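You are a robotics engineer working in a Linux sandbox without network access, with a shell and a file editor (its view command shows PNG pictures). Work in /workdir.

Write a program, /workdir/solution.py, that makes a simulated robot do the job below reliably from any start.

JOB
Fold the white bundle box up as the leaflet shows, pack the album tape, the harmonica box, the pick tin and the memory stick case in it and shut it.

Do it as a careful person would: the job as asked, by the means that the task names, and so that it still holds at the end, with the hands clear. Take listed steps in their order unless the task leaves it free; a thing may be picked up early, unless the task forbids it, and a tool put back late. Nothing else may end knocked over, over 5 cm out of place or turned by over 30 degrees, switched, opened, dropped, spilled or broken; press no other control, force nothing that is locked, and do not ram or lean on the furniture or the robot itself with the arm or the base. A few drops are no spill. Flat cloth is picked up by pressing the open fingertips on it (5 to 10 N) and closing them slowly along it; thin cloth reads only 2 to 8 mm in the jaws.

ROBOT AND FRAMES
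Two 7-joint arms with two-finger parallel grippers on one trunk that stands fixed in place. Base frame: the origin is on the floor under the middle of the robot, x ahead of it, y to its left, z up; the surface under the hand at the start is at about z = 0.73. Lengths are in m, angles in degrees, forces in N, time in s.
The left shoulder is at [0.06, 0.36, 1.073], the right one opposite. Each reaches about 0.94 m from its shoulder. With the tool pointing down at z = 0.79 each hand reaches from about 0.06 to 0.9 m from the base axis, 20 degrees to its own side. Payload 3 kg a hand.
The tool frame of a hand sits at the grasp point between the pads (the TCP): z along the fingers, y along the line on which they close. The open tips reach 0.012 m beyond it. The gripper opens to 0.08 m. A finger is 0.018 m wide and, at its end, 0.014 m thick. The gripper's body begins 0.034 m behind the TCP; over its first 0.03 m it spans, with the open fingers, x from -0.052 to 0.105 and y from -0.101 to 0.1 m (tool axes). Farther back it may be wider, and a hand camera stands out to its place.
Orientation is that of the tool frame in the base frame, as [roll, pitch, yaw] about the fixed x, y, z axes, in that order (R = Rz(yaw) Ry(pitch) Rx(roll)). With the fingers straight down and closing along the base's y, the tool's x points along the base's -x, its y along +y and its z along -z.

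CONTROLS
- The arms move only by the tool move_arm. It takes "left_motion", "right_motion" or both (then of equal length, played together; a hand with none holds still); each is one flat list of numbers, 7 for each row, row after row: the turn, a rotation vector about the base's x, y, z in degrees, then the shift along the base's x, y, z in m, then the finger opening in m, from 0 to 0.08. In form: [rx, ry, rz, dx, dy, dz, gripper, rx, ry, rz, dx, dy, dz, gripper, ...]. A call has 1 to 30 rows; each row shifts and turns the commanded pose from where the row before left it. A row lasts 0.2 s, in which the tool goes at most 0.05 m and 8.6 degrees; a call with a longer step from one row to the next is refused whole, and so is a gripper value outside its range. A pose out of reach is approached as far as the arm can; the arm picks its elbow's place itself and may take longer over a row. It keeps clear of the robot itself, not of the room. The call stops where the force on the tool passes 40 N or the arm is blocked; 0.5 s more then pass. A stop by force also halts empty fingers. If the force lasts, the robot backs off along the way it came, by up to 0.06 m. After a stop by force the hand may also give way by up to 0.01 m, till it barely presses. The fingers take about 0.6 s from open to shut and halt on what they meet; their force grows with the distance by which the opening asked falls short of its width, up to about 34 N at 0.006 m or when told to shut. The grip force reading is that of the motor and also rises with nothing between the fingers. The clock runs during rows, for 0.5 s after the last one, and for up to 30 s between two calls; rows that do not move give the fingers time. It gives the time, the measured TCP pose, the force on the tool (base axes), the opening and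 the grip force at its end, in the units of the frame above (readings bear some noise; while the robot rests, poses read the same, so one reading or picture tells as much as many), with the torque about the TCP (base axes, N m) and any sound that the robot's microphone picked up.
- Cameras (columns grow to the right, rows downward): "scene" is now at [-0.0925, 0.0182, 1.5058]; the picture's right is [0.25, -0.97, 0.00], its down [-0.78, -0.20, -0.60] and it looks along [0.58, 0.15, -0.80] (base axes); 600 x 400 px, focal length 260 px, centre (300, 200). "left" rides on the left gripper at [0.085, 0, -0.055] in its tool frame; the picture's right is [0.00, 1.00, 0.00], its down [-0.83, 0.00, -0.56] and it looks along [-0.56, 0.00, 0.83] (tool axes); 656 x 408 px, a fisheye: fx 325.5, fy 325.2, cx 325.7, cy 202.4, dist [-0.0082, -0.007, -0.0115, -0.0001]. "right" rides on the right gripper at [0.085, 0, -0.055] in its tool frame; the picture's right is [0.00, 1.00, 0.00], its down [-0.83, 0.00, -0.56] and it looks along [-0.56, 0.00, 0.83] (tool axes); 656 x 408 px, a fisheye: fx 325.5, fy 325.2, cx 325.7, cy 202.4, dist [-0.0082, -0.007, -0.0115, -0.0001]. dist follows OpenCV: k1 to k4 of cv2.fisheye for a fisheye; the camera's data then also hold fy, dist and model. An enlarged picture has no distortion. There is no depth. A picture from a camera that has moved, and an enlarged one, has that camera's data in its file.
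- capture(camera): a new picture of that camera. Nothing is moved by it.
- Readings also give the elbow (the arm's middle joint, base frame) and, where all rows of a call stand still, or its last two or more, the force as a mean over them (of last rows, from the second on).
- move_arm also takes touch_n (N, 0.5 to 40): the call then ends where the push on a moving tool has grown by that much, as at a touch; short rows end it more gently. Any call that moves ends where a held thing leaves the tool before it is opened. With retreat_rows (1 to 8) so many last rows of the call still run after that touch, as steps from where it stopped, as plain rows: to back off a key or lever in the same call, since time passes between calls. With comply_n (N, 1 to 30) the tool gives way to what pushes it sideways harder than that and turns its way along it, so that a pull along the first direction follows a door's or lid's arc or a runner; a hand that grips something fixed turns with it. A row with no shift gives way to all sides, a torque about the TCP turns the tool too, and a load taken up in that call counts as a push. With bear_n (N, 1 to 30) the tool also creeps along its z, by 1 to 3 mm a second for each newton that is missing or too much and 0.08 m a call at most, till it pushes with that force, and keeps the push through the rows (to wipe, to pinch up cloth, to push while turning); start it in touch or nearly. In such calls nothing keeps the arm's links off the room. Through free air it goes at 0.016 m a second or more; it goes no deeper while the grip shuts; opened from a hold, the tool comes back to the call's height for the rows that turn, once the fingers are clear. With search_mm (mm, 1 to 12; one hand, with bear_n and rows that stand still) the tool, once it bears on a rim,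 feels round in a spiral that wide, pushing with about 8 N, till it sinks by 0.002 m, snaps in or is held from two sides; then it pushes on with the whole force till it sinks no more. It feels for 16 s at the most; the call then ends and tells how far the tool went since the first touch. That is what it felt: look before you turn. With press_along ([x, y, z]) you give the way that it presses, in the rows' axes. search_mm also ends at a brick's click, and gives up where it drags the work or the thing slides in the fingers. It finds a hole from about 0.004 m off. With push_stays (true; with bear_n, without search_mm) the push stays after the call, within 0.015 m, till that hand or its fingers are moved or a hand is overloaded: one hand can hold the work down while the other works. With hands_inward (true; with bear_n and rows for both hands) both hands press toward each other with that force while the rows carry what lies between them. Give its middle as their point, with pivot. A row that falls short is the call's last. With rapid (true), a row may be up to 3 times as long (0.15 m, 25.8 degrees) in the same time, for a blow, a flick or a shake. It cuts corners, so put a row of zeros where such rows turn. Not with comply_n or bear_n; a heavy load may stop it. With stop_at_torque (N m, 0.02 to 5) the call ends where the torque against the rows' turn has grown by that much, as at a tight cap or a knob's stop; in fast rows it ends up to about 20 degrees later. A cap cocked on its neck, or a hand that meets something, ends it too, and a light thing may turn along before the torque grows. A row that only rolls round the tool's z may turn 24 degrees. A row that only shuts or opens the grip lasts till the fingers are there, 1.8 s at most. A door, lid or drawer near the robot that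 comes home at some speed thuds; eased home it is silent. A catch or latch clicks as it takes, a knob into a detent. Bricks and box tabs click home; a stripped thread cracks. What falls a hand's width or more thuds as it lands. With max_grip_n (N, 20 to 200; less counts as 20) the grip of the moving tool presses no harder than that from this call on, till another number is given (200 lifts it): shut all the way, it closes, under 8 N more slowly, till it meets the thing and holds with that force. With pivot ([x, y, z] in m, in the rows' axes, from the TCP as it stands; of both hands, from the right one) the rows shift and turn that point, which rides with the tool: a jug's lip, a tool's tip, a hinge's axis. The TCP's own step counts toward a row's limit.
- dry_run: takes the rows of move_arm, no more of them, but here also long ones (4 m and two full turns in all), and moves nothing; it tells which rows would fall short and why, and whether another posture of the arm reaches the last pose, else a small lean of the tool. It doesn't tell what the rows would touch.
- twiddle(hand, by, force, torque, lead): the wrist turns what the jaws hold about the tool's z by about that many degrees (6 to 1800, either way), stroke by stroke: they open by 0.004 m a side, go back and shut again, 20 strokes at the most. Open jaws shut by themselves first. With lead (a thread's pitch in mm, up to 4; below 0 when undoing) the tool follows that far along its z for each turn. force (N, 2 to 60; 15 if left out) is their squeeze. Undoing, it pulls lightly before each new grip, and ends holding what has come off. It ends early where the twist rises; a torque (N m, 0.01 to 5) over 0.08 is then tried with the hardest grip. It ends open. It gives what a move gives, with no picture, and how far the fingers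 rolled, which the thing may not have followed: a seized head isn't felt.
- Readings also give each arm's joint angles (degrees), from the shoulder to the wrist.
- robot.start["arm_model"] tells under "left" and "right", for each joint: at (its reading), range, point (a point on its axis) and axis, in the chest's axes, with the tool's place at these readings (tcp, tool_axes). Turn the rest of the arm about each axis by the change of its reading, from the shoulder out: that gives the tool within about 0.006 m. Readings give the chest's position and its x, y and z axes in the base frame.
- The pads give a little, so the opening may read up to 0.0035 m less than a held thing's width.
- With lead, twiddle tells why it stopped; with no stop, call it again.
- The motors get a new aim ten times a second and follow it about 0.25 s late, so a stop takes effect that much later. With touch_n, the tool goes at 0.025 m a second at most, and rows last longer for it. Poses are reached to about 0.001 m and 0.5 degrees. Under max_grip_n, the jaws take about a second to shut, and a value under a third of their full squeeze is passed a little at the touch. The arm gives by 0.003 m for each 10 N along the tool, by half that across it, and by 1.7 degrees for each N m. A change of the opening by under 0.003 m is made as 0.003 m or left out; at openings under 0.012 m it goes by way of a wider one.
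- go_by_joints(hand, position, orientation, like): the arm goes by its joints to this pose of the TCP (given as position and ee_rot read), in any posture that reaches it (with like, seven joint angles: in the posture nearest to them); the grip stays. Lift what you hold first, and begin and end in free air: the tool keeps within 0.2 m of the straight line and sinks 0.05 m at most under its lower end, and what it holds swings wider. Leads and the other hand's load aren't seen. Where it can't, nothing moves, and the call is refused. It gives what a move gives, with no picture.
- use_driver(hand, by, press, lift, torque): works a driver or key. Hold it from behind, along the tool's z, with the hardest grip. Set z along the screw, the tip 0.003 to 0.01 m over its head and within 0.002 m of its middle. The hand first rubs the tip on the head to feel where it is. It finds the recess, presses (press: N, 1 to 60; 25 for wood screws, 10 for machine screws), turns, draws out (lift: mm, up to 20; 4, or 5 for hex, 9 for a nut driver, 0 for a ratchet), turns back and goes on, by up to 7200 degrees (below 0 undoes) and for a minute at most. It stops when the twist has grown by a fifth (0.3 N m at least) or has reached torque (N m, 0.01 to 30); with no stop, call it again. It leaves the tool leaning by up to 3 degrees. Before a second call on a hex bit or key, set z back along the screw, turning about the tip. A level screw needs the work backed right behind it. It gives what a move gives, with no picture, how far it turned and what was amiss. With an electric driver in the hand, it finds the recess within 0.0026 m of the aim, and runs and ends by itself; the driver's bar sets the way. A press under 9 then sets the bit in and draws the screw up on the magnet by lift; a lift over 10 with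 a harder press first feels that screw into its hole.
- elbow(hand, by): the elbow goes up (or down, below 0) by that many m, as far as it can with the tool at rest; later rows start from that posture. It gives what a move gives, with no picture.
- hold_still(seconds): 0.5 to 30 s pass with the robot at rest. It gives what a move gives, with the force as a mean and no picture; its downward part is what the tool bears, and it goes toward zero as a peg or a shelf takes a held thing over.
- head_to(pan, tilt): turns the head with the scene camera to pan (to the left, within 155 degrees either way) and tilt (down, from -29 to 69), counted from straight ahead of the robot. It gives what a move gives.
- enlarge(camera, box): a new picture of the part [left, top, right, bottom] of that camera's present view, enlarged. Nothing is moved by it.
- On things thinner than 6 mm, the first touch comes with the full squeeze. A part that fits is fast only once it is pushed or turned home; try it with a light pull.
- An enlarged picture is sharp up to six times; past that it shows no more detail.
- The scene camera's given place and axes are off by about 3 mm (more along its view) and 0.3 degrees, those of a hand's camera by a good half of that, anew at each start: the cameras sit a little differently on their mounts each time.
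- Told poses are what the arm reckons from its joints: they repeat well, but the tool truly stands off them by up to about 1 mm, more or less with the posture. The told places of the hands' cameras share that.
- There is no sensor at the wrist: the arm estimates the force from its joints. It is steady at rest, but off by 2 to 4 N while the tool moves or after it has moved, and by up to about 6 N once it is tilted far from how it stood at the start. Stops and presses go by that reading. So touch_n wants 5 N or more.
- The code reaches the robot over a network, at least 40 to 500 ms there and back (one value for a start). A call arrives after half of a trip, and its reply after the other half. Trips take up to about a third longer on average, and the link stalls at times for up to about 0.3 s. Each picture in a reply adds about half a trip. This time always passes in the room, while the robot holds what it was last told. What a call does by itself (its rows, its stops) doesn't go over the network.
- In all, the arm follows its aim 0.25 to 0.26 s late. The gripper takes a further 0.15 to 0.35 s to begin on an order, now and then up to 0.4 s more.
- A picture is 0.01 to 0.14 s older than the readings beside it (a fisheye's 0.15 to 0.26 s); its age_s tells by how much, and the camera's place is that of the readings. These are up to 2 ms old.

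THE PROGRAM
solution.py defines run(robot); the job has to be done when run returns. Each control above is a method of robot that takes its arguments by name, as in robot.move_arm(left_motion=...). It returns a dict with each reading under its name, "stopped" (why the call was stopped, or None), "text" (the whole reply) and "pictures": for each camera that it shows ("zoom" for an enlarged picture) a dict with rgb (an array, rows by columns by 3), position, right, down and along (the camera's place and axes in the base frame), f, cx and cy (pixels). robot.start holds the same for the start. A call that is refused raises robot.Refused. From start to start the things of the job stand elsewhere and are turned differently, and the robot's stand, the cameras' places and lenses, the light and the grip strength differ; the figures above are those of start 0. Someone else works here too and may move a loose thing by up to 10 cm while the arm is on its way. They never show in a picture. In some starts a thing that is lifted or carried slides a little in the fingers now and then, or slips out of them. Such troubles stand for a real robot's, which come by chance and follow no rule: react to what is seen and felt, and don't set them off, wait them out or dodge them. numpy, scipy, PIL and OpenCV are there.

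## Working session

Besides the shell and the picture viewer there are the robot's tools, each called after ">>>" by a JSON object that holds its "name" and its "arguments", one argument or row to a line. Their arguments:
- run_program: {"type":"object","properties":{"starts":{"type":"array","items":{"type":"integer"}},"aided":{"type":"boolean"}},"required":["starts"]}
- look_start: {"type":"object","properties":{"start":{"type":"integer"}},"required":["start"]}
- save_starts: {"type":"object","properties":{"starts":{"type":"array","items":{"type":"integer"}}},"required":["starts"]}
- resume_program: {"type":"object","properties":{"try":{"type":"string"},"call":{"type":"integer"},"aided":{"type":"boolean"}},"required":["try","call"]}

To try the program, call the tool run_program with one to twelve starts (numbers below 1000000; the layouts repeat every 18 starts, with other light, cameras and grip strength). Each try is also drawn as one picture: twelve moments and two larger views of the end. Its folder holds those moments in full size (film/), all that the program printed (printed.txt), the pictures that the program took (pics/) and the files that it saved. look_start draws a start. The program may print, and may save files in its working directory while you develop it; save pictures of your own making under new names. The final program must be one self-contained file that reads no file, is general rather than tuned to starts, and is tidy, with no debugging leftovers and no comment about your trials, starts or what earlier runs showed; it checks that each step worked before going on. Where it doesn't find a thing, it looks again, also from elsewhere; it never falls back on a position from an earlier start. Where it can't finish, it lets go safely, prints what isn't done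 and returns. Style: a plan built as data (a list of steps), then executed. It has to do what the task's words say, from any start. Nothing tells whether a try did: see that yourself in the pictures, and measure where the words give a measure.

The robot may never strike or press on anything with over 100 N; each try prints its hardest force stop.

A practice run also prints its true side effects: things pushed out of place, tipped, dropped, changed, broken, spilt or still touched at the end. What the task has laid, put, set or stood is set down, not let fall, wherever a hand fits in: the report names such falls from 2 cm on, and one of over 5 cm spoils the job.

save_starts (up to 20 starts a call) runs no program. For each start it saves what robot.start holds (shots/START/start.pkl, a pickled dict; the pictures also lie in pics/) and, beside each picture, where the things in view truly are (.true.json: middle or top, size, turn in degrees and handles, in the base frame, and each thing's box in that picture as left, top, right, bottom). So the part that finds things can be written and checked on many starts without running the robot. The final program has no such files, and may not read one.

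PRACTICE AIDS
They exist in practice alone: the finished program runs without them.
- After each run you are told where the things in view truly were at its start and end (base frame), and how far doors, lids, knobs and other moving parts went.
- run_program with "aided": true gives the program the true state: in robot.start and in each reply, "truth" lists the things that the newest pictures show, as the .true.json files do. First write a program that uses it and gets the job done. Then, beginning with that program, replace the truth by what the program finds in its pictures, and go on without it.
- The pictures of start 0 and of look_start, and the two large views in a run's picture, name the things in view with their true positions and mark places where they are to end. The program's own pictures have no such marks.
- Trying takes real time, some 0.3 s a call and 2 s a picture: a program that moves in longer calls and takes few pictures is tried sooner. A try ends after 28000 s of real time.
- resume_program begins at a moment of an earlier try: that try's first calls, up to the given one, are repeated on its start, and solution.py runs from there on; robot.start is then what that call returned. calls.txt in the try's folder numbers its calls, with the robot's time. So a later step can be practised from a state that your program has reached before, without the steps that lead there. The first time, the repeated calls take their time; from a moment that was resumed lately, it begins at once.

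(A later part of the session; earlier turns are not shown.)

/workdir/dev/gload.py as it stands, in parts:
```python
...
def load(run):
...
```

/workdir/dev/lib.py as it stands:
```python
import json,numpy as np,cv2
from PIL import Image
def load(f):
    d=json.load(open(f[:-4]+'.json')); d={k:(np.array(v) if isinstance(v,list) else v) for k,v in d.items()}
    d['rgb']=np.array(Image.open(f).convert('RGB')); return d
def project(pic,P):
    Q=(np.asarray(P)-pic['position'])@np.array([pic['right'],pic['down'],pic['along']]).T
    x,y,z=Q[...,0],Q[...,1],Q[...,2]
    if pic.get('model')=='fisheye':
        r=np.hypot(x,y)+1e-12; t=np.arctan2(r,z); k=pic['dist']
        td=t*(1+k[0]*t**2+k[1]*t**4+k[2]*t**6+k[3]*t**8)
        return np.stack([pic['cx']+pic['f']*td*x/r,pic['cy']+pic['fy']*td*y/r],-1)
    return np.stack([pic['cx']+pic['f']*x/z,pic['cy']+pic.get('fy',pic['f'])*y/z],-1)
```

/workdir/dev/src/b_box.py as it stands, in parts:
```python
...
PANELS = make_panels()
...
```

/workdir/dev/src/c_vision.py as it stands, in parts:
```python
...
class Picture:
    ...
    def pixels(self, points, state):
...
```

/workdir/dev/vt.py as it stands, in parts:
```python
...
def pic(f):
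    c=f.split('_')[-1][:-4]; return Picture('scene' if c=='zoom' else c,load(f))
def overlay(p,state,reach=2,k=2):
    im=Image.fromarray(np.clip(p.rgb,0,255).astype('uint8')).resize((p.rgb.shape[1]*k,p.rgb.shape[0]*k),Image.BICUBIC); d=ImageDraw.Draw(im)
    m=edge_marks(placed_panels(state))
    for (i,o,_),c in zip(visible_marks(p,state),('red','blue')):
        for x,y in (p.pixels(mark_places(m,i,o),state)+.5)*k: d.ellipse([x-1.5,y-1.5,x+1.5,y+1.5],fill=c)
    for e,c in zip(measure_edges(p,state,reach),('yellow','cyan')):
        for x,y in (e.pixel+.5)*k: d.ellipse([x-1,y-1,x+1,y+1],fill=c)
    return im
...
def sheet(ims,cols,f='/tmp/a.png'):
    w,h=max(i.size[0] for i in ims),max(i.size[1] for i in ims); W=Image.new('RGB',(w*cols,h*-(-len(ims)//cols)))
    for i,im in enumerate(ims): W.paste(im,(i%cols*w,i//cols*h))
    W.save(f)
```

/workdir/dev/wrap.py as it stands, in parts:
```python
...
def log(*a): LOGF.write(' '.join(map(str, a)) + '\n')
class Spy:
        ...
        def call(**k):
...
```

>>> {"name": "run_program", "arguments": {
  "starts": [0,2,4,10],
  "aided": true
}}

```text
start 0: the program ran to its end; ended at 727 s after 390 calls; force stops 0; side effects: none; picture: runs/109_start0/film.png
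truly, at the start (base frame, m): white bundle box middle [0.558, 0.235, 0.731], turned 19.0 degrees; album tape middle [0.609, -0.096, 0.773], turned -91.0 degrees; white bundle box inside top [0.558, 0.236, 0.733], turned 19.0 degrees; harmonica box middle [0.519, -0.094, 0.751], turned -91.0 degrees; pick tin middle [0.435, -0.041, 0.748], turned -91.0 degrees; memory stick case middle [0.433, -0.136, 0.747], turned -91.0 degrees; bundle goods board middle [0.514, -0.093, 0.742], turned -91.0 degrees; white bundle box back wall middle [0.522, 0.341, 0.731], turned to -0.0 degrees (shut 90.0, open 0.0); white bundle box right back ear middle [0.647, 0.383, 0.731], turned to 0.0 degrees (shut 90.0, open 0.0); white bundle box right side middle [0.683, 0.278, 0.731], turned to 0.0 degrees (shut 90.0, open 0.0); white bundle box lid middle [0.487, 0.442, 0.731], turned to 0.0 degrees (shut 90.0, open 0.0); white bundle box left back ear middle [0.397, 0.298, 0.731], turned to 0.0 degrees (shut 90.0, open 0.0); white bundle box right lid wing middle [0.602, 0.485, 0.731], turned to 0.0 degrees (shut 90.0, open 0.0); white bundle box left side middle [0.433, 0.192, 0.731], turned to 0.0 degrees (shut 90.0, open 0.0); white bundle box front wall middle [0.595, 0.128, 0.731], turned to -0.0 degrees (shut 90.0, open 0.0); white bundle box left lid wing middle [0.371, 0.406, 0.731], turned to 0.0 degrees (shut 90.0, open 0.0)
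truly, at the end (base frame, m): white bundle box middle [0.513, 0.141, 0.731], turned 6.0 degrees; white bundle box wall top middle [0.522, 0.058, 0.783], turned to 88.5 degrees (shut 90.0, open 0.0); white bundle box lid middle [0.512, 0.148, 0.78], turned to 94.2 degrees (shut 90.0, open 0.0); white bundle box back wall middle [0.503, 0.228, 0.757], turned to 87.7 degrees (shut 90.0, open 0.0); white bundle box front wall middle [0.523, 0.055, 0.757], turned to 89.4 degrees (shut 90.0, open 0.0); bundle goods board middle [0.514, -0.093, 0.742], turned -91.0 degrees; white bundle box inner wall middle [0.522, 0.062, 0.758], turned to 90.7 degrees (shut 90.0, open 0.0); white bundle box lid flap middle [0.521, 0.066, 0.756], turned to 85.5 degrees (shut 90.0, open 0.0); white bundle box left back ear middle [0.426, 0.215, 0.757], turned to 89.5 degrees (shut 90.0, open 0.0); white bundle box left front ear middle [0.445, 0.049, 0.757], turned to 89.6 degrees (shut 90.0, open 0.0); white bundle box left lid wing middle [0.412, 0.134, 0.76], turned to 91.8 degrees (shut 90.0, open 0.0); white bundle box right side middle [0.618, 0.153, 0.757], turned to 91.3 degrees (shut 90.0, open 0.0); white bundle box left side middle [0.407, 0.129, 0.757], turned to 89.6 degrees (shut 90.0, open 0.0); box leaflet middle [0.872, 0.237, 0.863], turned -86.0 degrees
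truly, parts that move: white bundle box back wall turns from 90 (shut) to 0 (open) degrees: -0 at the start, -0.1 to 90.5 on the way, 87.7 at the end; white bundle box right back ear turns from 90 (shut) to 0 (open) degrees: 0 at the start, -3.8 to 163.4 on the way, 89.5 at the end; white bundle box right side turns from 90 (shut) to 0 (open) degrees: 0 at the start, 0 to 137.1 on the way, 91.3 at the end; white bundle box lid turns from 90 (shut) to 0 (open) degrees: 0 at the start, -2 to 94.2 on the way, 94.2 at the end; white bundle box left back ear turns from 90 (shut) to 0 (open) degrees: 0 at the start, -13.3 to 160 on the way, 89.5 at the end; white bundle box right lid wing turns from 90 (shut) to 0 (open) degrees: 0 at the start, 0 to 168.2 on the way, 98.6 at the end; white bundle box left side turns from 90 (shut) to 0 (open) degrees: 0 at the start, 0 to 142.3 on the way, 89.6 at the end; white bundle box front wall turns from 90 (shut) to 0 (open) degrees: -0 at the start, -0.1 to 91.1 on the way, 89.4 at the end
15 250 err 0.2 0.1 yaw 1.9/2 (nbe 84/88) front=28~1/28 top=3~8/8 inner=14~9/10 FIXED top
25 410 err -0.2 1.0 yaw 40.3/40 (inner 95/91) nw=77~1/93 FIXED nw
32 TROUBLE at call 310
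 ! pack the pick tin: stopped in row 7 (right hand): the force on the tool changed by as much as was asked; the commanded pose now lies on the row's line, as far along as the tool got
32 TROUBLE at call 338
 ! pack the pick tin: stopped in row 7 (right hand): the force on the tool changed by as much as was asked; the commanded pose now lies on the row's line, as far along as the tool got
 ! The box is folded, packed and shut.
END ns=90 fs=91 nfe=90 ffe=90 nbe=90 fbe=90 front=89 top=88 inner=91 back=88 lid=94 nw=92 fw=99 flap=86

start 2: the program ran to its end; ended at 590 s after 314 calls; force stops 4, the hardest at 40 N; side effects: none; picture: runs/109_start2/film.png
truly, at the start (base frame, m): white bundle box middle [0.523, 0.122, 0.731], turned -2.0 degrees; album tape middle [0.591, -0.292, 0.773], turned -99.0 degrees; white bundle box inside top [0.523, 0.124, 0.733], turned -2.0 degrees; harmonica box middle [0.502, -0.277, 0.751], turned -99.0 degrees; pick tin middle [0.426, -0.214, 0.748], turned -99.0 degrees; memory stick case middle [0.411, -0.308, 0.747], turned -99.0 degrees; white bundle box right front ear middle [0.651, 0.004, 0.731], turned to -0.0 degrees (shut 90.0, open 0.0); white bundle box front wall middle [0.519, 0.01, 0.731], turned to -0.0 degrees (shut 90.0, open 0.0); white bundle box wall top middle [0.518, -0.019, 0.731], turned to -0.0 degrees (shut 90.0, open 0.0); white bundle box inner wall middle [0.517, -0.048, 0.731], turned to -0.0 degrees (shut 90.0, open 0.0); bundle goods board middle [0.497, -0.276, 0.742], turned -99.0 degrees; white bundle box right side middle [0.655, 0.117, 0.731], turned to 0.0 degrees (shut 90.0, open 0.0); box leaflet middle [0.817, 0.106, 0.863], turned -93.0 degrees; white bundle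 box left front ear middle [0.387, 0.014, 0.731], turned to -0.0 degrees (shut 90.0, open 0.0); white bundle box right back ear middle [0.659, 0.229, 0.731], turned to 0.0 degrees (shut 90.0, open 0.0); white bundle box back wall middle [0.528, 0.234, 0.731], turned to -0.0 degrees (shut 90.0, open 0.0)
truly, at the end (base frame, m): white bundle box middle [0.503, -0.053, 0.731], turned 8.0 degrees; album tape middle [0.591, -0.292, 0.773], turned -99.0 degrees; white bundle box inside top [0.503, -0.051, 0.733], turned 8.0 degrees; harmonica box middle [0.502, -0.277, 0.751], turned -99.0 degrees; pick tin middle [0.426, -0.214, 0.748], turned -99.0 degrees; memory stick case middle [0.411, -0.308, 0.747], turned -99.0 degrees; white bundle box left side middle [0.398, -0.067, 0.757], turned to 90.8 degrees (shut 90.0, open 0.0); white bundle box left front ear middle [0.438, -0.146, 0.757], turned to 89.6 degrees (shut 90.0, open 0.0); white bundle box wall top middle [0.515, -0.136, 0.783], turned to 88.2 degrees (shut 90.0, open 0.0); white bundle box lid flap middle [0.461, 0.256, 0.743], turned to 40.2 degrees (shut 90.0, open 0.0); white bundle box left back ear middle [0.415, 0.021, 0.757], turned to 86.1 degrees (shut 90.0, open 0.0); white bundle box inner wall middle [0.514, -0.132, 0.758], turned to 91.0 degrees (shut 90.0, open 0.0); white bundle box front wall middle [0.515, -0.139, 0.757], turned to 89.4 degrees (shut 90.0, open 0.0); white bundle box right lid wing middle [0.572, 0.178, 0.762], turned to 97.6 degrees (shut 90.0, open 0.0); white bundle box lid middle [0.474, 0.158, 0.743], turned to -34.6 degrees (shut 90.0, open 0.0); white bundle box back wall middle [0.488, 0.056, 0.743], turned to 26.5 degrees (shut 90.0, open 0.0)
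truly, parts that move: white bundle box right front ear turns from 90 (shut) to 0 (open) degrees: -0 at the start, -3.6 to 172 on the way, 89.6 at the end; white bundle box front wall turns from 90 (shut) to 0 (open) degrees: -0 at the start, -0.1 to 91 on the way, 89.4 at the end; white bundle box wall top turns from 90 (shut) to 0 (open) degrees: -0 at the start, -0 to 97.9 on the way, 88.2 at the end; white bundle box inner wall turns from 90 (shut) to 0 (open) degrees: -0 at the start, -0 to 109.8 on the way, 91 at the end; white bundle box right side turns from 90 (shut) to 0 (open) degrees: 0 at the start, 0 to 137 on the way, 90.2 at the end; white bundle box left front ear turns from 90 (shut) to 0 (open) degrees: -0 at the start, -13.9 to 172 on the way, 89.6 at the end; white bundle box right back ear turns from 90 (shut) to 0 (open) degrees: 0 at the start, -3.7 to 164.1 on the way, 87.4 at the end; white bundle box back wall turns from 90 (shut) to 0 (open) degrees: -0 at the start, -0.3 to 57.4 on the way, 26.5 at the end
13 183 err 0.3 -0.1 yaw 1.2/1 ns=91~2/91 nfe=85~15/92 FIXED nfe
28 TROUBLE at call 244
 ! fold the lid's flap and raise the back wall: stopped in row 4 (left hand): the force on the tool passed its limit at 40 N
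28 TROUBLE at call 261
 ! fold the lid's flap and raise the back wall: stopped in row 9 (left hand): the force on the tool passed its limit at 40 N
28 TROUBLE at call 292
 ! fold the lid's flap and raise the back wall: stopped in row 5 (left hand): the force on the tool passed its limit at 40 N
28 TROUBLE at call 309
 ! fold the lid's flap and raise the back wall: stopped in row 9 (left hand): the force on the tool passed its limit at 40 N
 ! Not done: fold the lid's flap and raise the back wall; pack the album tape; pack the harmonica box; pack the pick tin; pack the memory stick case; shut the lid
END ns=91 fs=90 nfe=90 ffe=90 nbe=86 fbe=87 front=89 top=88 inner=91 back=26 lid=-35 nw=94 fw=98 flap=40

start 4: the program ran to its end; ended at 508 s after 295 calls; force stops 0; side effects: none; picture: runs/109_start4/film.png
truly, at the start (base frame, m): white bundle box middle [0.462, 0.224, 0.731], turned 17.0 degrees; album tape middle [0.536, -0.065, 0.773], turned -78.0 degrees; white bundle box inside top [0.461, 0.226, 0.733], turned 17.0 degrees; harmonica box middle [0.448, -0.083, 0.751], turned -78.0 degrees; pick tin middle [0.354, -0.051, 0.748], turned -78.0 degrees; memory stick case middle [0.373, -0.144, 0.747], turned -78.0 degrees; white bundle box right back ear middle [0.554, 0.37, 0.731], turned to 0.0 degrees (shut 90.0, open 0.0); white bundle box right side middle [0.588, 0.264, 0.731], turned to 0.0 degrees (shut 90.0, open 0.0); box leaflet middle [0.741, 0.329, 0.863], turned -90.0 degrees; white bundle box back wall middle [0.428, 0.331, 0.731], turned to -0.0 degrees (shut 90.0, open 0.0); white bundle box right lid wing middle [0.511, 0.473, 0.731], turned to 0.0 degrees (shut 90.0, open 0.0); white bundle box lid middle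 [0.396, 0.433, 0.731], turned to 0.0 degrees (shut 90.0, open 0.0); white bundle box right front ear middle [0.621, 0.156, 0.731], turned to -0.0 degrees (shut 90.0, open 0.0); white bundle box front wall middle [0.495, 0.117, 0.731], turned to -0.0 degrees (shut 90.0, open 0.0); white bundle box left back ear middle [0.302, 0.291, 0.731], turned to 0.0 degrees (shut 90.0, open 0.0); white bundle box wall top middle [0.504, 0.089, 0.731], turned to -0.0 degrees (shut 90.0, open 0.0)
truly, at the end (base frame, m): white bundle box middle [0.474, 0.182, 0.732], turned 22.0 degrees; album tape middle [0.536, -0.065, 0.773], turned -78.0 degrees; white bundle box inside top [0.473, 0.184, 0.733], turned 22.0 degrees; harmonica box middle [0.448, -0.083, 0.751], turned -78.0 degrees; pick tin middle [0.354, -0.051, 0.748], turned -78.0 degrees; memory stick case middle [0.373, -0.144, 0.747], turned -78.0 degrees; white bundle box left lid wing middle [0.277, 0.342, 0.735], turned to 10.6 degrees (shut 90.0, open 0.0); white bundle box left back ear middle [0.369, 0.232, 0.757], turned to 85.2 degrees (shut 90.0, open 0.0); white bundle box lid middle [0.39, 0.385, 0.731], turned to 0.0 degrees (shut 90.0, open 0.0); white bundle box lid flap middle [0.351, 0.48, 0.732], turned to 0.2 degrees (shut 90.0, open 0.0); white bundle box right lid wing middle [0.501, 0.434, 0.737], turned to 15.2 degrees (shut 90.0, open 0.0); white bundle box back wall middle [0.431, 0.286, 0.732], turned to -0.0 degrees (shut 90.0, open 0.0); white bundle box left side middle [0.375, 0.142, 0.757], turned to 90.1 degrees (shut 90.0, open 0.0); white bundle box right back ear middle [0.514, 0.29, 0.757], turned to 86.9 degrees (shut 90.0, open 0.0); box leaflet middle [0.741, 0.329, 0.863], turned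 -90.0 degrees; white bundle box right side middle [0.572, 0.223, 0.757], turned to 89.8 degrees (shut 90.0, open 0.0)
truly, parts that move: white bundle box right back ear turns from 90 (shut) to 0 (open) degrees: 0 at the start, -4.8 to 162.5 on the way, 86.9 at the end; white bundle box right side turns from 90 (shut) to 0 (open) degrees: 0 at the start, 0 to 137.7 on the way, 89.8 at the end; white bundle box back wall turns from 90 (shut) to 0 (open) degrees: -0 at the start, -0.1 to 0.5 on the way, -0 at the end; white bundle box right lid wing turns from 90 (shut) to 0 (open) degrees: 0 at the start, 0 to 38.2 on the way, 15.2 at the end; white bundle box lid turns from 90 (shut) to 0 (open) degrees: 0 at the start, -0.1 to 0.1 on the way, 0 at the end; white bundle box right front ear turns from 90 (shut) to 0 (open) degrees: -0 at the start, -4.6 to 172 on the way, 89.6 at the end; white bundle box front wall turns from 90 (shut) to 0 (open) degrees: -0 at the start, -0.1 to 91.1 on the way, 89.4 at the end; white bundle box left back ear turns from 90 (shut) to 0 (open) degrees: 0 at the start, -12.4 to 159 on the way, 85.2 at the end
6 TROUBLE at call 72
 ! raise the sides: out of reach, approached as far as the arm can: row 1 (row 1: the arm would meet the robot's body; short by 0.004 m and 3.0 degrees)
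14 266 err -0.5 -0.1 yaw 2.3/2 fs=91~1/90 ffe=85~13/93 FIXED ffe
22 402 err -0.6 0.1 yaw 22.2/22 (inner 95/91) nw=6~7/11 FIXED nw
24 TROUBLE at call 212
 ! fold the lid's wings: out of reach, approached as far as the arm can: row 2 (row 2: the arm would meet the robot's body; short by 0.022 m and 0.0 degrees)
 ! fold the lid's wings: out of reach, approached as far as the arm can: row 3 (row 3: the arm would meet the other arm; short by 0.027 m and 0.0 degrees)
 ! fold the lid's wings: out of reach, approached as far as the arm can: row 1 (row 1: the arm would meet the other arm; short by 0.028 m and 0.0 degrees)
 ! fold the lid's wings: out of reach, approached as far as the arm can: row 1 (row 1: the arm would meet the other arm; short by 0.028 m and 0.0 degrees)
 ! Not done: fold the lid's wings; fold the lid's flap and raise the back wall; pack the album tape; pack the harmonica box; pack the pick tin; pack the memory stick case; shut the lid
END ns=90 fs=90 nfe=90 ffe=90 nbe=85 fbe=87 front=89 top=88 inner=91 back=-0 lid=0 nw=11 fw=15 flap=0

start 10: the program ran to its end; ended at 626 s after 319 calls; force stops 0; side effects: none; picture: runs/109_start10/film.png
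truly, at the start (base frame, m): white bundle box middle [0.561, 0.186, 0.731], turned 27.0 degrees; album tape middle [0.685, -0.1, 0.773], turned -74.0 degrees; white bundle box inside top [0.56, 0.188, 0.733], turned 27.0 degrees; harmonica box middle [0.599, -0.124, 0.751], turned -74.0 degrees; pick tin middle [0.503, -0.099, 0.748], turned -74.0 degrees; memory stick case middle [0.529, -0.19, 0.747], turned -74.0 degrees; bundle goods board middle [0.594, -0.125, 0.742], turned -74.0 degrees; white bundle box back wall middle [0.509, 0.286, 0.731], turned to -0.0 degrees (shut 90.0, open 0.0); white bundle box left side middle [0.444, 0.126, 0.731], turned to 0.0 degrees (shut 90.0, open 0.0); white bundle box left back ear middle [0.392, 0.225, 0.731], turned to 0.0 degrees (shut 90.0, open 0.0); white bundle box right side middle [0.678, 0.247, 0.731], turned to 0.0 degrees (shut 90.0, open 0.0); white bundle box right back ear middle [0.627, 0.346, 0.731], turned to 0.0 degrees (shut 90.0, open 0.0); white bundle box front wall middle [0.613, 0.087, 0.731], turned to -0.0 degrees (shut 90.0, open 0.0); white bundle box lid middle [0.46, 0.381, 0.731], turned to -0.0 degrees (shut 90.0, open 0.0); white bundle box wall top middle [0.626, 0.061, 0.731], turned to -0.0 degrees (shut 90.0, open 0.0); white bundle box left front ear middle [0.496, 0.026, 0.731], turned to -0.0 degrees (shut 90.0, open 0.0)
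truly, at the end (base frame, m): white bundle box middle [0.531, 0.129, 0.731], turned 4.0 degrees; white bundle box wall top middle [0.537, 0.045, 0.783], turned to 86.4 degrees (shut 90.0, open 0.0); white bundle box lid middle [0.531, 0.136, 0.781], turned to 93.4 degrees (shut 90.0, open 0.0); white bundle box back wall middle [0.525, 0.216, 0.757], turned to 87.6 degrees (shut 90.0, open 0.0); white bundle box front wall middle [0.538, 0.042, 0.757], turned to 89.4 degrees (shut 90.0, open 0.0); white bundle box inner wall middle [0.537, 0.049, 0.758], turned to 92.8 degrees (shut 90.0, open 0.0); white bundle box lid flap middle [0.537, 0.054, 0.758], turned to 86.3 degrees (shut 90.0, open 0.0); bundle goods board middle [0.594, -0.125, 0.742], turned -74.0 degrees; white bundle box left front ear middle [0.46, 0.04, 0.757], turned to 89.6 degrees (shut 90.0, open 0.0); white bundle box left lid wing middle [0.429, 0.125, 0.761], turned to 90.0 degrees (shut 90.0, open 0.0); white bundle box left side middle [0.425, 0.121, 0.757], turned to 90.0 degrees (shut 90.0, open 0.0); white bundle box right side middle [0.638, 0.136, 0.757], turned to 90.2 degrees (shut 90.0, open 0.0); box leaflet middle [0.898, 0.269, 0.863], turned -95.0 degrees
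truly, parts that move: white bundle box back wall turns from 90 (shut) to 0 (open) degrees: -0 at the start, -0.1 to 90.5 on the way, 87.6 at the end; white bundle box left side turns from 90 (shut) to 0 (open) degrees: 0 at the start, 0 to 143.3 on the way, 90 at the end; white bundle box left back ear turns from 90 (shut) to 0 (open) degrees: 0 at the start, -16.1 to 160.7 on the way, 89.5 at the end; white bundle box right side turns from 90 (shut) to 0 (open) degrees: 0 at the start, 0 to 137 on the way, 90.2 at the end; white bundle box right back ear turns from 90 (shut) to 0 (open) degrees: 0 at the start, -3.7 to 161.9 on the way, 89.5 at the end; white bundle box front wall turns from 90 (shut) to 0 (open) degrees: -0 at the start, -0.1 to 91.1 on the way, 89.4 at the end; white bundle box lid turns from 90 (shut) to 0 (open) degrees: -0 at the start, -0.7 to 93.4 on the way, 93.4 at the end; white bundle box wall top turns from 90 (shut) to 0 (open) degrees: -0 at the start, -0 to 90.6 on the way, 86.4 at the end
12 191 err -1.4 -0.7 yaw 2.5/2 ns=56~1/90 fs=90~1/91 FIXED ns
14 216 err -1.3 -1.1 yaw 2.5/2 fs=90~1/90 ffe=87~4/92 FIXED ffe
15 241 err -2.5 -0.7 yaw 2.2/3 (nbe 85/91) front=30~1/28 top=2~8/7 inner=11~9/9 FIXED top
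25 401 err -1.9 0.2 yaw 41.1/41 (nbe 91/86) nw=76~2/92 FIXED nw
35 623 err -0.9 1.1 yaw 3.9/4 back=89~1/88 lid=101~1/93 (flap 58/86) FIXED lid
 ! The box is folded, packed and shut.
END ns=90 fs=90 nfe=90 ffe=90 nbe=90 fbe=90 front=89 top=86 inner=93 back=88 lid=93 nw=90 fw=97 flap=86
```

```bash
cd /workdir/dev; cat > seg.sh <<'EOF'
#!/bin/bash
# seg.sh RUN_START from_call to_call [r|l|x]
f=/workdir/runs/${1%_*}_start${1#*_}/log.txt
awk -v a=$2 -v b=$3 '{ if ($1 ~ /^[0-9]+$/) c=$1; if (c>=a && c<=b) print }' $f | sed 's/stopped in row/STOP/; s/the commanded pose is now the measured one//' | case $4 in r) sed -E 's/ l p\[[^]]*\] f\[[^]]*\] g[0-9.\/-]+//';; l) sed -E 's/ r p\[[^]]*\] f\[[^]]*\] g[0-9.\/-]+//';; *) cat;; esac | sed -E 's/\[ +/[/g; s/ +/ /g' | cut -c1-${5:-190}
EOF
chmod +x seg.sh; ./seg.sh 109_2 222 246 x; ./seg.sh 109_0 296 312 r; grep -A12 "== 27" /workdir/runs/109_start10/log.txt | grep -c .; grep LOOK /workdir/runs/109_start{0,10}/log.txt | grep -E "flap=|back=" | cut -d: -f2 | cut -c1-120
```

```text
 223 move t402.1 l p[131.4 260.2 170.4] f[-2.4 -0.9 0.2] g30.0/0 r p[-108.1 -24.5 129.6] f[-0.9 -0.4 -1.1] g30.4/0 
 LOOK n297 d0.2 0s 226 err 0.8 0.0 yaw 37.2/37 (nbe 88/84) (inner 95/91)
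 227 move t404.7 l p[130.8 261. 170.8] f[-1.6 0.5 0.8] g30.0/0 r p[-108.5 -24.6 39.7] f[-1.4 0.2 0.5] g30.4/0 
 228 move t406.9 l p[131. 260.9 170.7] f[-1.4 0.2 0.5] g30.0/0 r p[-108.5 -24.7 39.6] f[-1.2 0.1 0.4] g2.7/32 
 229 move t410.1 l p[131. 261. 170.6] f[-1.5 0.7 0.5] g30.0/0 r p[-170. 39. 39.9] f[-0. -0.5 -0.4] g2.7/32 
== 27 fold the flap (call 229)
 230 go_b t412.7 l p[9.9 301.5 120.2] f[-0.9 -1.1 1.4] g30.0/0 r p[-107.2 -26. 39.8] f[0.3 0.4 -0.7] g2.7/32 
 231 move t414.5 l p[9.4 300.5 120.1] f[-0.4 -1.2 1.4] g80.2/0 r p[-107.2 -26. 39.8] f[0.4 0.3 -0.8] g2.7/32 
 LOOK n228 d0.4 0s 234 err 0.2 0.5 yaw 4.8/5 (nbe 88/84) (inner 95/91)
 235 move t417.2 l p[10.4 338.6 41.9] f[-0.6 -1.2 1.8] g80.2/0 r p[-106.3 -25.1 39.8] f[-0.6 -0. -0.7] g2.7/32 
 236 move t419.0 l p[10.2 338.4 41.9] f[-0.6 -1.3 1.6] g80.2/0 r p[-107. -30.2 46. ] f[0.2 -0.3 -1.1] g2.7/32 
 237 move t420.3 l p[9.7 308. 42.3] f[-0.7 0.9 1. ] g80.2/0 r p[-107.1 -30.3 45.9] f[0.1 -0.2 -1.1] g2.7/32 
 238 move t422.3 l p[9.7 308.5 42.6] f[-0.6 2.9 0.8] g80.2/0 r p[-106.8 -25.6 39.7] f[-2.6 -1.9 13.2] g2.7/32 
 239 move t428.4 l p[9.4 284.8 38.2] f[0.3 -0.7 0.7] g2.3/32 r p[-106.5 -24.6 39.4] f[1.6 2.4 7.4] g2.7/32 
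 240 move t434.0 l p[9.4 201.1 204.6] f[-2.9 -2.3 -0.1] g2.3/32 r p[-106.5 -25.1 39.3] f[0.3 1.7 9.3] g2.7/32 
 241 move t438.3 l p[10.3 355.7 105.6] f[-1. -2.1 2.1] g0.0/25 r p[-106.8 -25.1 39.2] f[-0.2 1.5 10.2] g2.7/32 
 LOOK n256 d0.5 0s 243 err 0.1 -0.7 yaw 4.1/4 (nbe 88/84) (inner 95/91) back=10~1/11 lid=-1~2/-2 flap=58~1/57
== 28 raise the back wall (call 243)
 244 move t440.8 l p[10.2 344.5 20.6] f[-0.9 0.8 1. ] g0.0/0 r p[-106.3 -23.8 39.2] f[0.7 1.1 -0.1] g2.7/32 STOP 4 (left hand): the force on the tool passed its limit at 40 N (the readings a
 @ ['take_step:1473', 'take_step:1349', 'raise_back:1064', 'move:598'] STOP 4 (left hand): the force on the tool passed its limit at 40 N
 !! fold the lid's flap and raise the back wall: STOP 4 (left hand): the force on the tool passed its limit at 40 N
 245 move t444.2 l p[9.5 343.8 20.8] f[-1.1 -0. 1.7] g0.0/0 r p[-106.9 -35. 190.8] f[-0.5 -0.5 -0.7] g12.5/0 
 246 move t447.8 l p[8.8 370.4 189.8] f[-0.9 -0.3 0.2] g9.9/0 r p[-106.7 -34.9 190.6] f[-0.9 -0. -0.7] g12.5/0 
 297 move t578.7 r p[-87.5 -175.3 74. ] f[1. -3.1 0. ] g76.5/0 
 FIT 298 pick right score 1.91 w50 fl9 jump 2 err [1. -2. 0.] yaw 0 tilt 0 0.1s
 299 move t582.1 r p[-90.1 -174.8 29.4] f[0.1 -1.4 -0.2] g76.5/0 
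 300 move t584.5 r p[-90.1 -174.8 29.5] f[0.1 -1.4 -0.1] g48.6/34 
 301 move t586.0 r p[-89.7 -175.4 91.4] f[0.5 -2.6 -2.1] g48.6/33 
 302 move t589.0 r p[50.2 45.2 91.3] f[1. -3.5 -1.3] g48.6/33 
 303 move t589.9 r p[51. 45.2 89.1] f[0.2 -2.6 -0.8] g48.6/34 
 304 move t593.1 r p[51.4 45.8 45.5] f[1.2 -3.3 -1. ] g48.6/34 STOP 12 (right hand): the force on the tool changed by as much as was asked; the commanded pose now lies on the row's line, as 
 305 move t594.5 r p[50.7 45.6 45.6] f[0.7 -3.2 -0.4] g56.6/0 
 306 move t596.4 r p[49.4 45.4 129. ] f[0.8 -2.6 -2.6] g56.6/0 
 FIT 307 pick right score 0.99 w50 fl3 jump 9 err [-2.4 7.8 -13. ] yaw 0 tilt 37 0.1s
 308 move t598.3 r p[59.7 47.2 75.1] f[-0.5 -1.8 -0.5] g61.8/0 
 FIT 309 pick right score 0.91 w50 fl3 jump 3 err [-0.8 5.5 -13. ] yaw 0 tilt 37 0.1s
 310 move t601.2 r p[59.3 47.3 55.8] f[0.6 -1.5 3.1] g61.8/1 STOP 7 (right hand): the force on the tool changed by as much as was asked; the commanded pose now lies on the row's line, as far
 @ ['take_step:1349', 'pack:1205', 'pick:1137', 'move:598'] STOP 7 (right hand): the force on the tool changed by as much as was asked; the commanded pose now lies on the row's line, as far 
 !! pack the pick tin: STOP 7 (right hand): the force on the tool changed by as much as was asked; the commanded pose now lies on the row's line, as far along as the tool got
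 311 move t604.3 r p[58.4 45.8 188.6] f[0.6 -3.3 -1.5] g71.8/0 
 312 go_b t608.6 r p[58.2 46.2 188.8] f[1.5 -1.8 -1.3] g71.8/0 
13
   LOOK n238 d0.5 0s 232 err -1.4 -0.9 yaw 4.3/5 (inner 95/91) back=14~1/12 lid=-4~2/-1 flap=58~1/57
   LOOK n200 d1.0 1s 238 err -0.9 -2.6 yaw 4.1/5 (inner 95/91) back=32~1/33 lid=9~2/9
   LOOK n265 d0.9 1s 366 err -0.8 -2.2 yaw 6.5/7 (inner 95/91) back=26~1/? lid=9~2/8
   LOOK n172 d0.6 0s 377 err 0.8 0.2 yaw 6.1/6 (nbe 84/90) (inner 95/91) back=91~1/90 lid=62~1/63
   LOOK n296 d0.4 0s 387 err -0.2 1.5 yaw 6.3/6 (inner 95/91) back=89~1/88 lid=99~1/94 (flap 58/86)
   LOOK n202 d0.6 0s 226 err -2.0 -1.5 yaw 4.1/4 (nbe 91/86) back=11~1/12 lid=-0~2/0 flap=58~1/57
   LOOK n190 d0.6 0s 232 err -2.1 -1.7 yaw 3.8/4 (nbe 91/86) back=29~1/32 lid=12~2/9
   LOOK n219 d0.5 1s 295 err -1.8 -1.6 yaw 4.2/4 (nbe 91/86) back=29~1/32 lid=12~1/9
   LOOK n136 d0.7 0s 306 err -0.7 -0.9 yaw 4.3/4 back=90~1/90 lid=63~1/62
   LOOK n284 d0.4 0s 316 err -0.9 1.1 yaw 3.9/4 back=89~1/88 lid=101~1/93 (flap 58/86)
```

```bash
cd /workdir/dev; ./seg.sh 109_0 239 296 r | grep -E "FIT|HELD|==|STOP"; ./seg.sh 109_0 313 362 r 150| grep -E "FIT|HELD|==|STOP"; ./seg.sh 109_10 233 292 r | grep -E "FIT|HELD|STOP"
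```

```text
== 30 pack the album tape (call 239)
 FIT 241 album right score 1.10 w17 fl9 jump 3 err [0. 0. 0.5] yaw -1 tilt 90 0.7s
 FIT 243 album right score 1.49 w17 fl9 jump 2 err [2. -1. 0.5] yaw -2 tilt 90 0.7s
 HELD slid -3 true [-2.4 0.4 33.5] 90
 FIT 256 album right score 1.07 w69 fl3 jump 11 err [0.9 -0.5 0.5] yaw 0 tilt 0 0.6s
== 31 pack the harmonica box (call 256)
 FIT 258 harmo right score 1.90 w34 fl9 jump 1 err [0. 0. 0.] yaw -1 tilt 0 0.6s
 FIT 260 harmo right score 2.11 w34 fl9 jump 0 err [0. 0. 0.] yaw 0 tilt 0 0.7s
 HELD slid 20 true [-2.1 0.6 11.8] 0
 FIT 270 harmo right score 1.79 w34 fl3 jump 1 err [1.2 -0.2 0. ] yaw 0 tilt 0 0.5s
 FIT 272 harmo right score 2.05 w34 fl3 jump 0 err [1.2 -0.2 0. ] yaw 0 tilt 0 0.5s
 HELD slid 18 true [-0.9 -0. 10.7] 0
 FIT 282 harmo right score 1.80 w34 fl3 jump 0 err [0.6 -0.2 0. ] yaw 0 tilt 0 0.6s
 FIT 284 harmo right score 2.03 w34 fl3 jump 1 err [-0.4 -0.2 0. ] yaw 0 tilt 0 0.5s
 HELD slid 19 true [0.5 -0. 12.4] 0
 FIT 294 harmo right score 1.80 w34 fl3 jump 1 err [-0.1 -0.2 0. ] yaw 0 tilt 0 0.4s
== 32 pack the pick tin (call 294)
 FIT 296 pick right score 1.51 w50 fl9 jump 2 err [1. 0. 0.] yaw 0 tilt 0 0.0s
== 32 pack the pick tin (call 318)
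 FIT 320 pick right score 1.11 w50 fl3 jump 6 err [-1. 7.7 -12. ] yaw 0 tilt 35 0.1s
 FIT 322 pick right score 0.88 w50 fl3 jump 2 err [-1.6 9.8 -12. ] yaw 0 tilt 35 0.1s
 FIT 325 pick right score 1.11 w50 fl3 jump 1 err [-0.3 6.5 -12. ] yaw 0 tilt 35 0.0s
 FIT 327 pick right score 0.88 w50 fl3 jump 2 err [0.3 4.3 -12. ] yaw 0 tilt 35 0.0s
 FIT 330 pick right score 1.07 w50 fl3 jump 2 err [-0.8 8.7 -12. ] yaw 0 tilt 35 0.0s
 FIT 332 pick right score 0.87 w50 fl3 jump 2 err [-2.2 6.9 -12. ] yaw 0 tilt 35 0.0s
 FIT 335 pick right score 1.09 w50 fl3 jump 2 err [-1.2 6.7 -12. ] yaw 0 tilt 35 0.0s
 FIT 337 pick right score 0.91 w50 fl3 jump 2 err [0.2 8.5 -12. ] yaw 0 tilt 35 0.1s
 338 move t637.4 r p[64.5 44. 58.7] f[0. -2.6 1.9] g62.7/0 STOP 7 (right hand): the force on the tool changed by as much as was asked; the commanded p
 @ ['take_step:1349', 'pack:1205', 'pick:1137', 'move:598'] STOP 7 (right hand): the force on the tool changed by as much as was asked; the commanded 
 !! pack the pick tin: STOP 7 (right hand): the force on the tool changed by as much as was asked; the commanded pose now lies on the row's line, as f
== 32 pack the pick tin (call 346)
 FIT 348 pick right score 1.16 w50 fl3 jump 7 err [-1.2 1.6 -12. ] yaw 0 tilt 33 0.1s
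== 33 pack the memory stick case (call 348)
 FIT 350 memor right score 1.71 w38 fl9 jump 1 err [-1. -0. 0.5] yaw 0 tilt 0 0.3s
 FIT 352 memor right score 1.95 w38 fl9 jump 1 err [-2. -0. 0.5] yaw -1 tilt 0 0.3s
 HELD slid -3 true [-2. 0.3 9.2] 0
 FIT 362 memor right score 1.56 w38 fl3 jump 1 err [-0.3 -0.1 0.5] yaw -0 tilt 0 0.3s
== 34 swing the lid over the box (call 362)
 FIT 235 album right score 1.31 w17 fl9 jump 6 err [0. 0. 0.5] yaw 0 tilt 90 0.7s
 FIT 237 album right score 1.69 w17 fl9 jump 2 err [1.9 -0.6 0.5] yaw -1 tilt 90 0.7s
 HELD slid -2 true [-2.7 0.3 34.7] 90
 FIT 250 album right score 1.15 w69 fl3 jump 13 err [2.3 0.2 0.5] yaw -0 tilt 0 0.4s
 FIT 252 harmo right score 1.88 w34 fl9 jump 4 err [-0.3 -1. 0. ] yaw 0 tilt 0 0.6s
 FIT 254 harmo right score 2.09 w34 fl9 jump 0 err [-0.3 -1. 0. ] yaw 0 tilt 0 0.6s
 HELD slid 31 true [-0.4 -0.3 11.7] 1
 FIT 264 harmo right score 1.70 w34 fl3 jump 1 err [2.3 0.8 0. ] yaw -0 tilt 0 0.4s
 FIT 266 pick right score 1.64 w50 fl9 jump 2 err [0. 0. 0.] yaw 0 tilt 0 0.0s
 FIT 268 pick right score 1.74 w50 fl9 jump 3 err [1.4 -2.5 0. ] yaw 0 tilt 0 0.0s
 FIT 277 pick right score 1.67 w50 fl3 jump 0 err [0. -1.4 0. ] yaw 0 tilt 0 0.1s
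 FIT 279 memor right score 1.64 w38 fl9 jump 3 err [-2.2 -0.4 0.5] yaw 0 tilt 0 0.3s
 FIT 281 memor right score 1.72 w38 fl9 jump 2 err [-4.4 -0.8 0.5] yaw 1 tilt 0 0.3s
 HELD slid -3 true [-3.2 -0.1 8.9] 0
 FIT 291 memor right score 1.50 w38 fl3 jump 1 err [-3.5 -0.7 0.5] yaw -0 tilt 0 0.2s
```

```bash
cd /workdir/dev; export OMP_NUM_THREADS=1; cat > pics.py <<'EOF'
# pics.py cols scale RUN_START:call[,call..] ...   (pictures by call number)
import sys,re,glob
from PIL import Image,ImageDraw
def files(run):
    r,s=run.split('_'); d=f'/workdir/runs/{r}_start{s}'
    caps=[int(l.split()[0].rstrip(':.')) for l in open(d+'/calls.txt') if re.match(r'\s*\d+',l) and re.search(r'capture|enlarge',l)]
    fs=[f for f in sorted(glob.glob(d+'/pics/*.png'),key=lambda f:int(f.split('/')[-1].split('_')[0])) if '/000_' not in f]
    return dict(zip(caps[::-1],fs[::-1]))
if __name__=='__main__':
    cols,sc=int(sys.argv[1]),float(sys.argv[2]); ims=[]
    for a in sys.argv[3:]:
        run,cs=a.split(':'); F=files(run)
        for c in cs.split(','):
            im=Image.open(F[int(c)]).convert('RGB').resize((int(640*sc),int(400*sc)),Image.LANCZOS); ImageDraw.Draw(im).text((3,3),f'{run}:{c}',fill=(255,255,0)); ims.append(im)
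    w,h=ims[0].size; W=Image.new('RGB',(w*cols,h*-(-len(ims)//cols)))
    for i,im in enumerate(ims): W.paste(im,(i%cols*w,i//cols*h))
    W.save('/tmp/a.png')
EOF
head -5 /workdir/runs/109_start0/calls.txt | cut -c1-150; ls /workdir/runs/109_start0/pics/*.png | wc -l; grep -c capture /workdir/runs/109_start0/calls.txt; grep -B1 HELD /workdir/runs/109_start{0,10}/log.txt | cut -c1-50 | grep move
```

```text
1 6.7 s move_arm
2 7.2 s capture
3 7.6 s capture
4 8.0 s capture
5 10.1 s move_arm
121
118
/workdir/runs/109_start0/log.txt-   247 move t488.
/workdir/runs/109_start0/log.txt-   264 move t523.
/workdir/runs/109_start0/log.txt-   276 move t543.
/workdir/runs/109_start0/log.txt-   288 move t564.
/workdir/runs/109_start0/log.txt-   356 move t670.
/workdir/runs/109_start10/log.txt-   241 move t479
/workdir/runs/109_start10/log.txt-   258 move t517
/workdir/runs/109_start10/log.txt-   285 move t568
```

```bash
cd /workdir/dev; export OMP_NUM_THREADS=1; python3 pics.py 3 0.9 109_0:265,248,357 109_10:259 109_0:307,362
```

```text
(no output)
```

View /tmp/a.png

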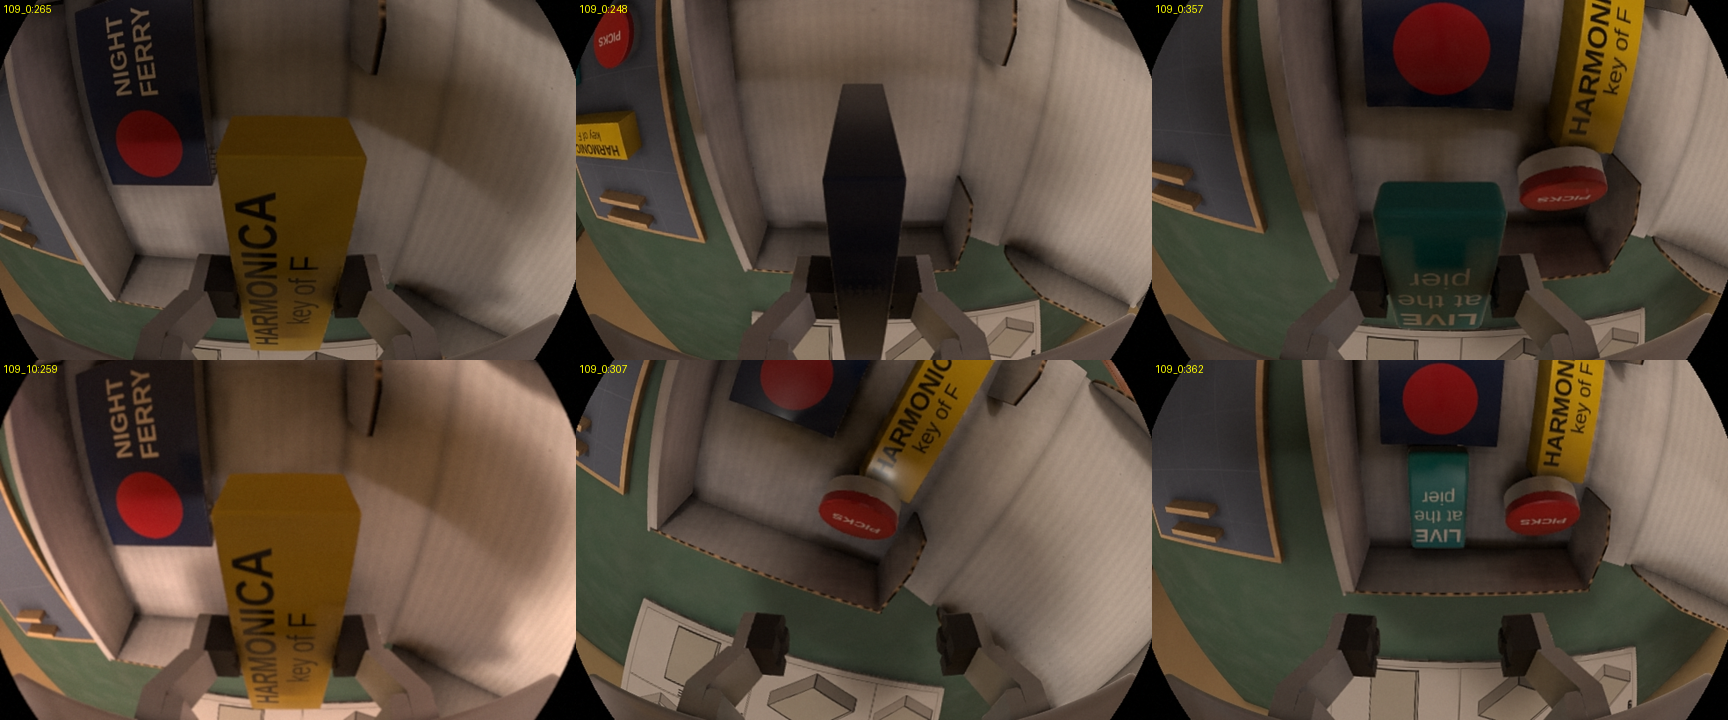

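```bash
cd /workdir/dev; export OMP_NUM_THREADS=1; cat > lk.py <<'EOF'
# offline looks: from lk import *; L=looks('109_0')
import sys; sys.path.insert(0,'/workdir/dev')
from vt import *
from pics import files
def looks(run):
    r,s=run.split('_'); d=pickle.load(open(f'/workdir/runs/{r}_start{s}/dev.pkl','rb')); F=files(run); out=[]
    for l in d['looks']:
        if 'white bundle box' not in l['truth']: continue
        l['files']=[F[c] for c in range(l['calls'][0],l['calls'][1]+1) if c in F]; l['run']=run
        T=l['truth']; b=T['white bundle box']; l['true']={**l['state'],**{n:T[n]['now'] for n in PANELS if n in l['fresh']}}; out.append(l)
    return out
def pictures(l): return [pic(f) for f in l['files']]
if __name__=='__main__':
    ims=[]
    for a in sys.argv[1:]:
        run,call=a.split(':'); l=[l for l in looks(run) if l['calls'][0]<=int(call)<=l['calls'][1] or l['step']==int(call)][-1]
        for p in pictures(l):
            im=overlay(p,l['state'],2,2)
            c=p.pixels(np.array([[l['state']['x'],l['state']['y']+60,0]]),l['state'])[0]*2
            ims.append(im.crop((c[0]-220,c[1]-150,c[0]+220,c[1]+150)).resize((600,409)) if p.camera=='scene' else im.resize((656,408),Image.LANCZOS))
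    sheet(ims,3)
EOF
python3 lk.py 109_0:25 109_10:25 109_10:12
```

```text
(no output)
```

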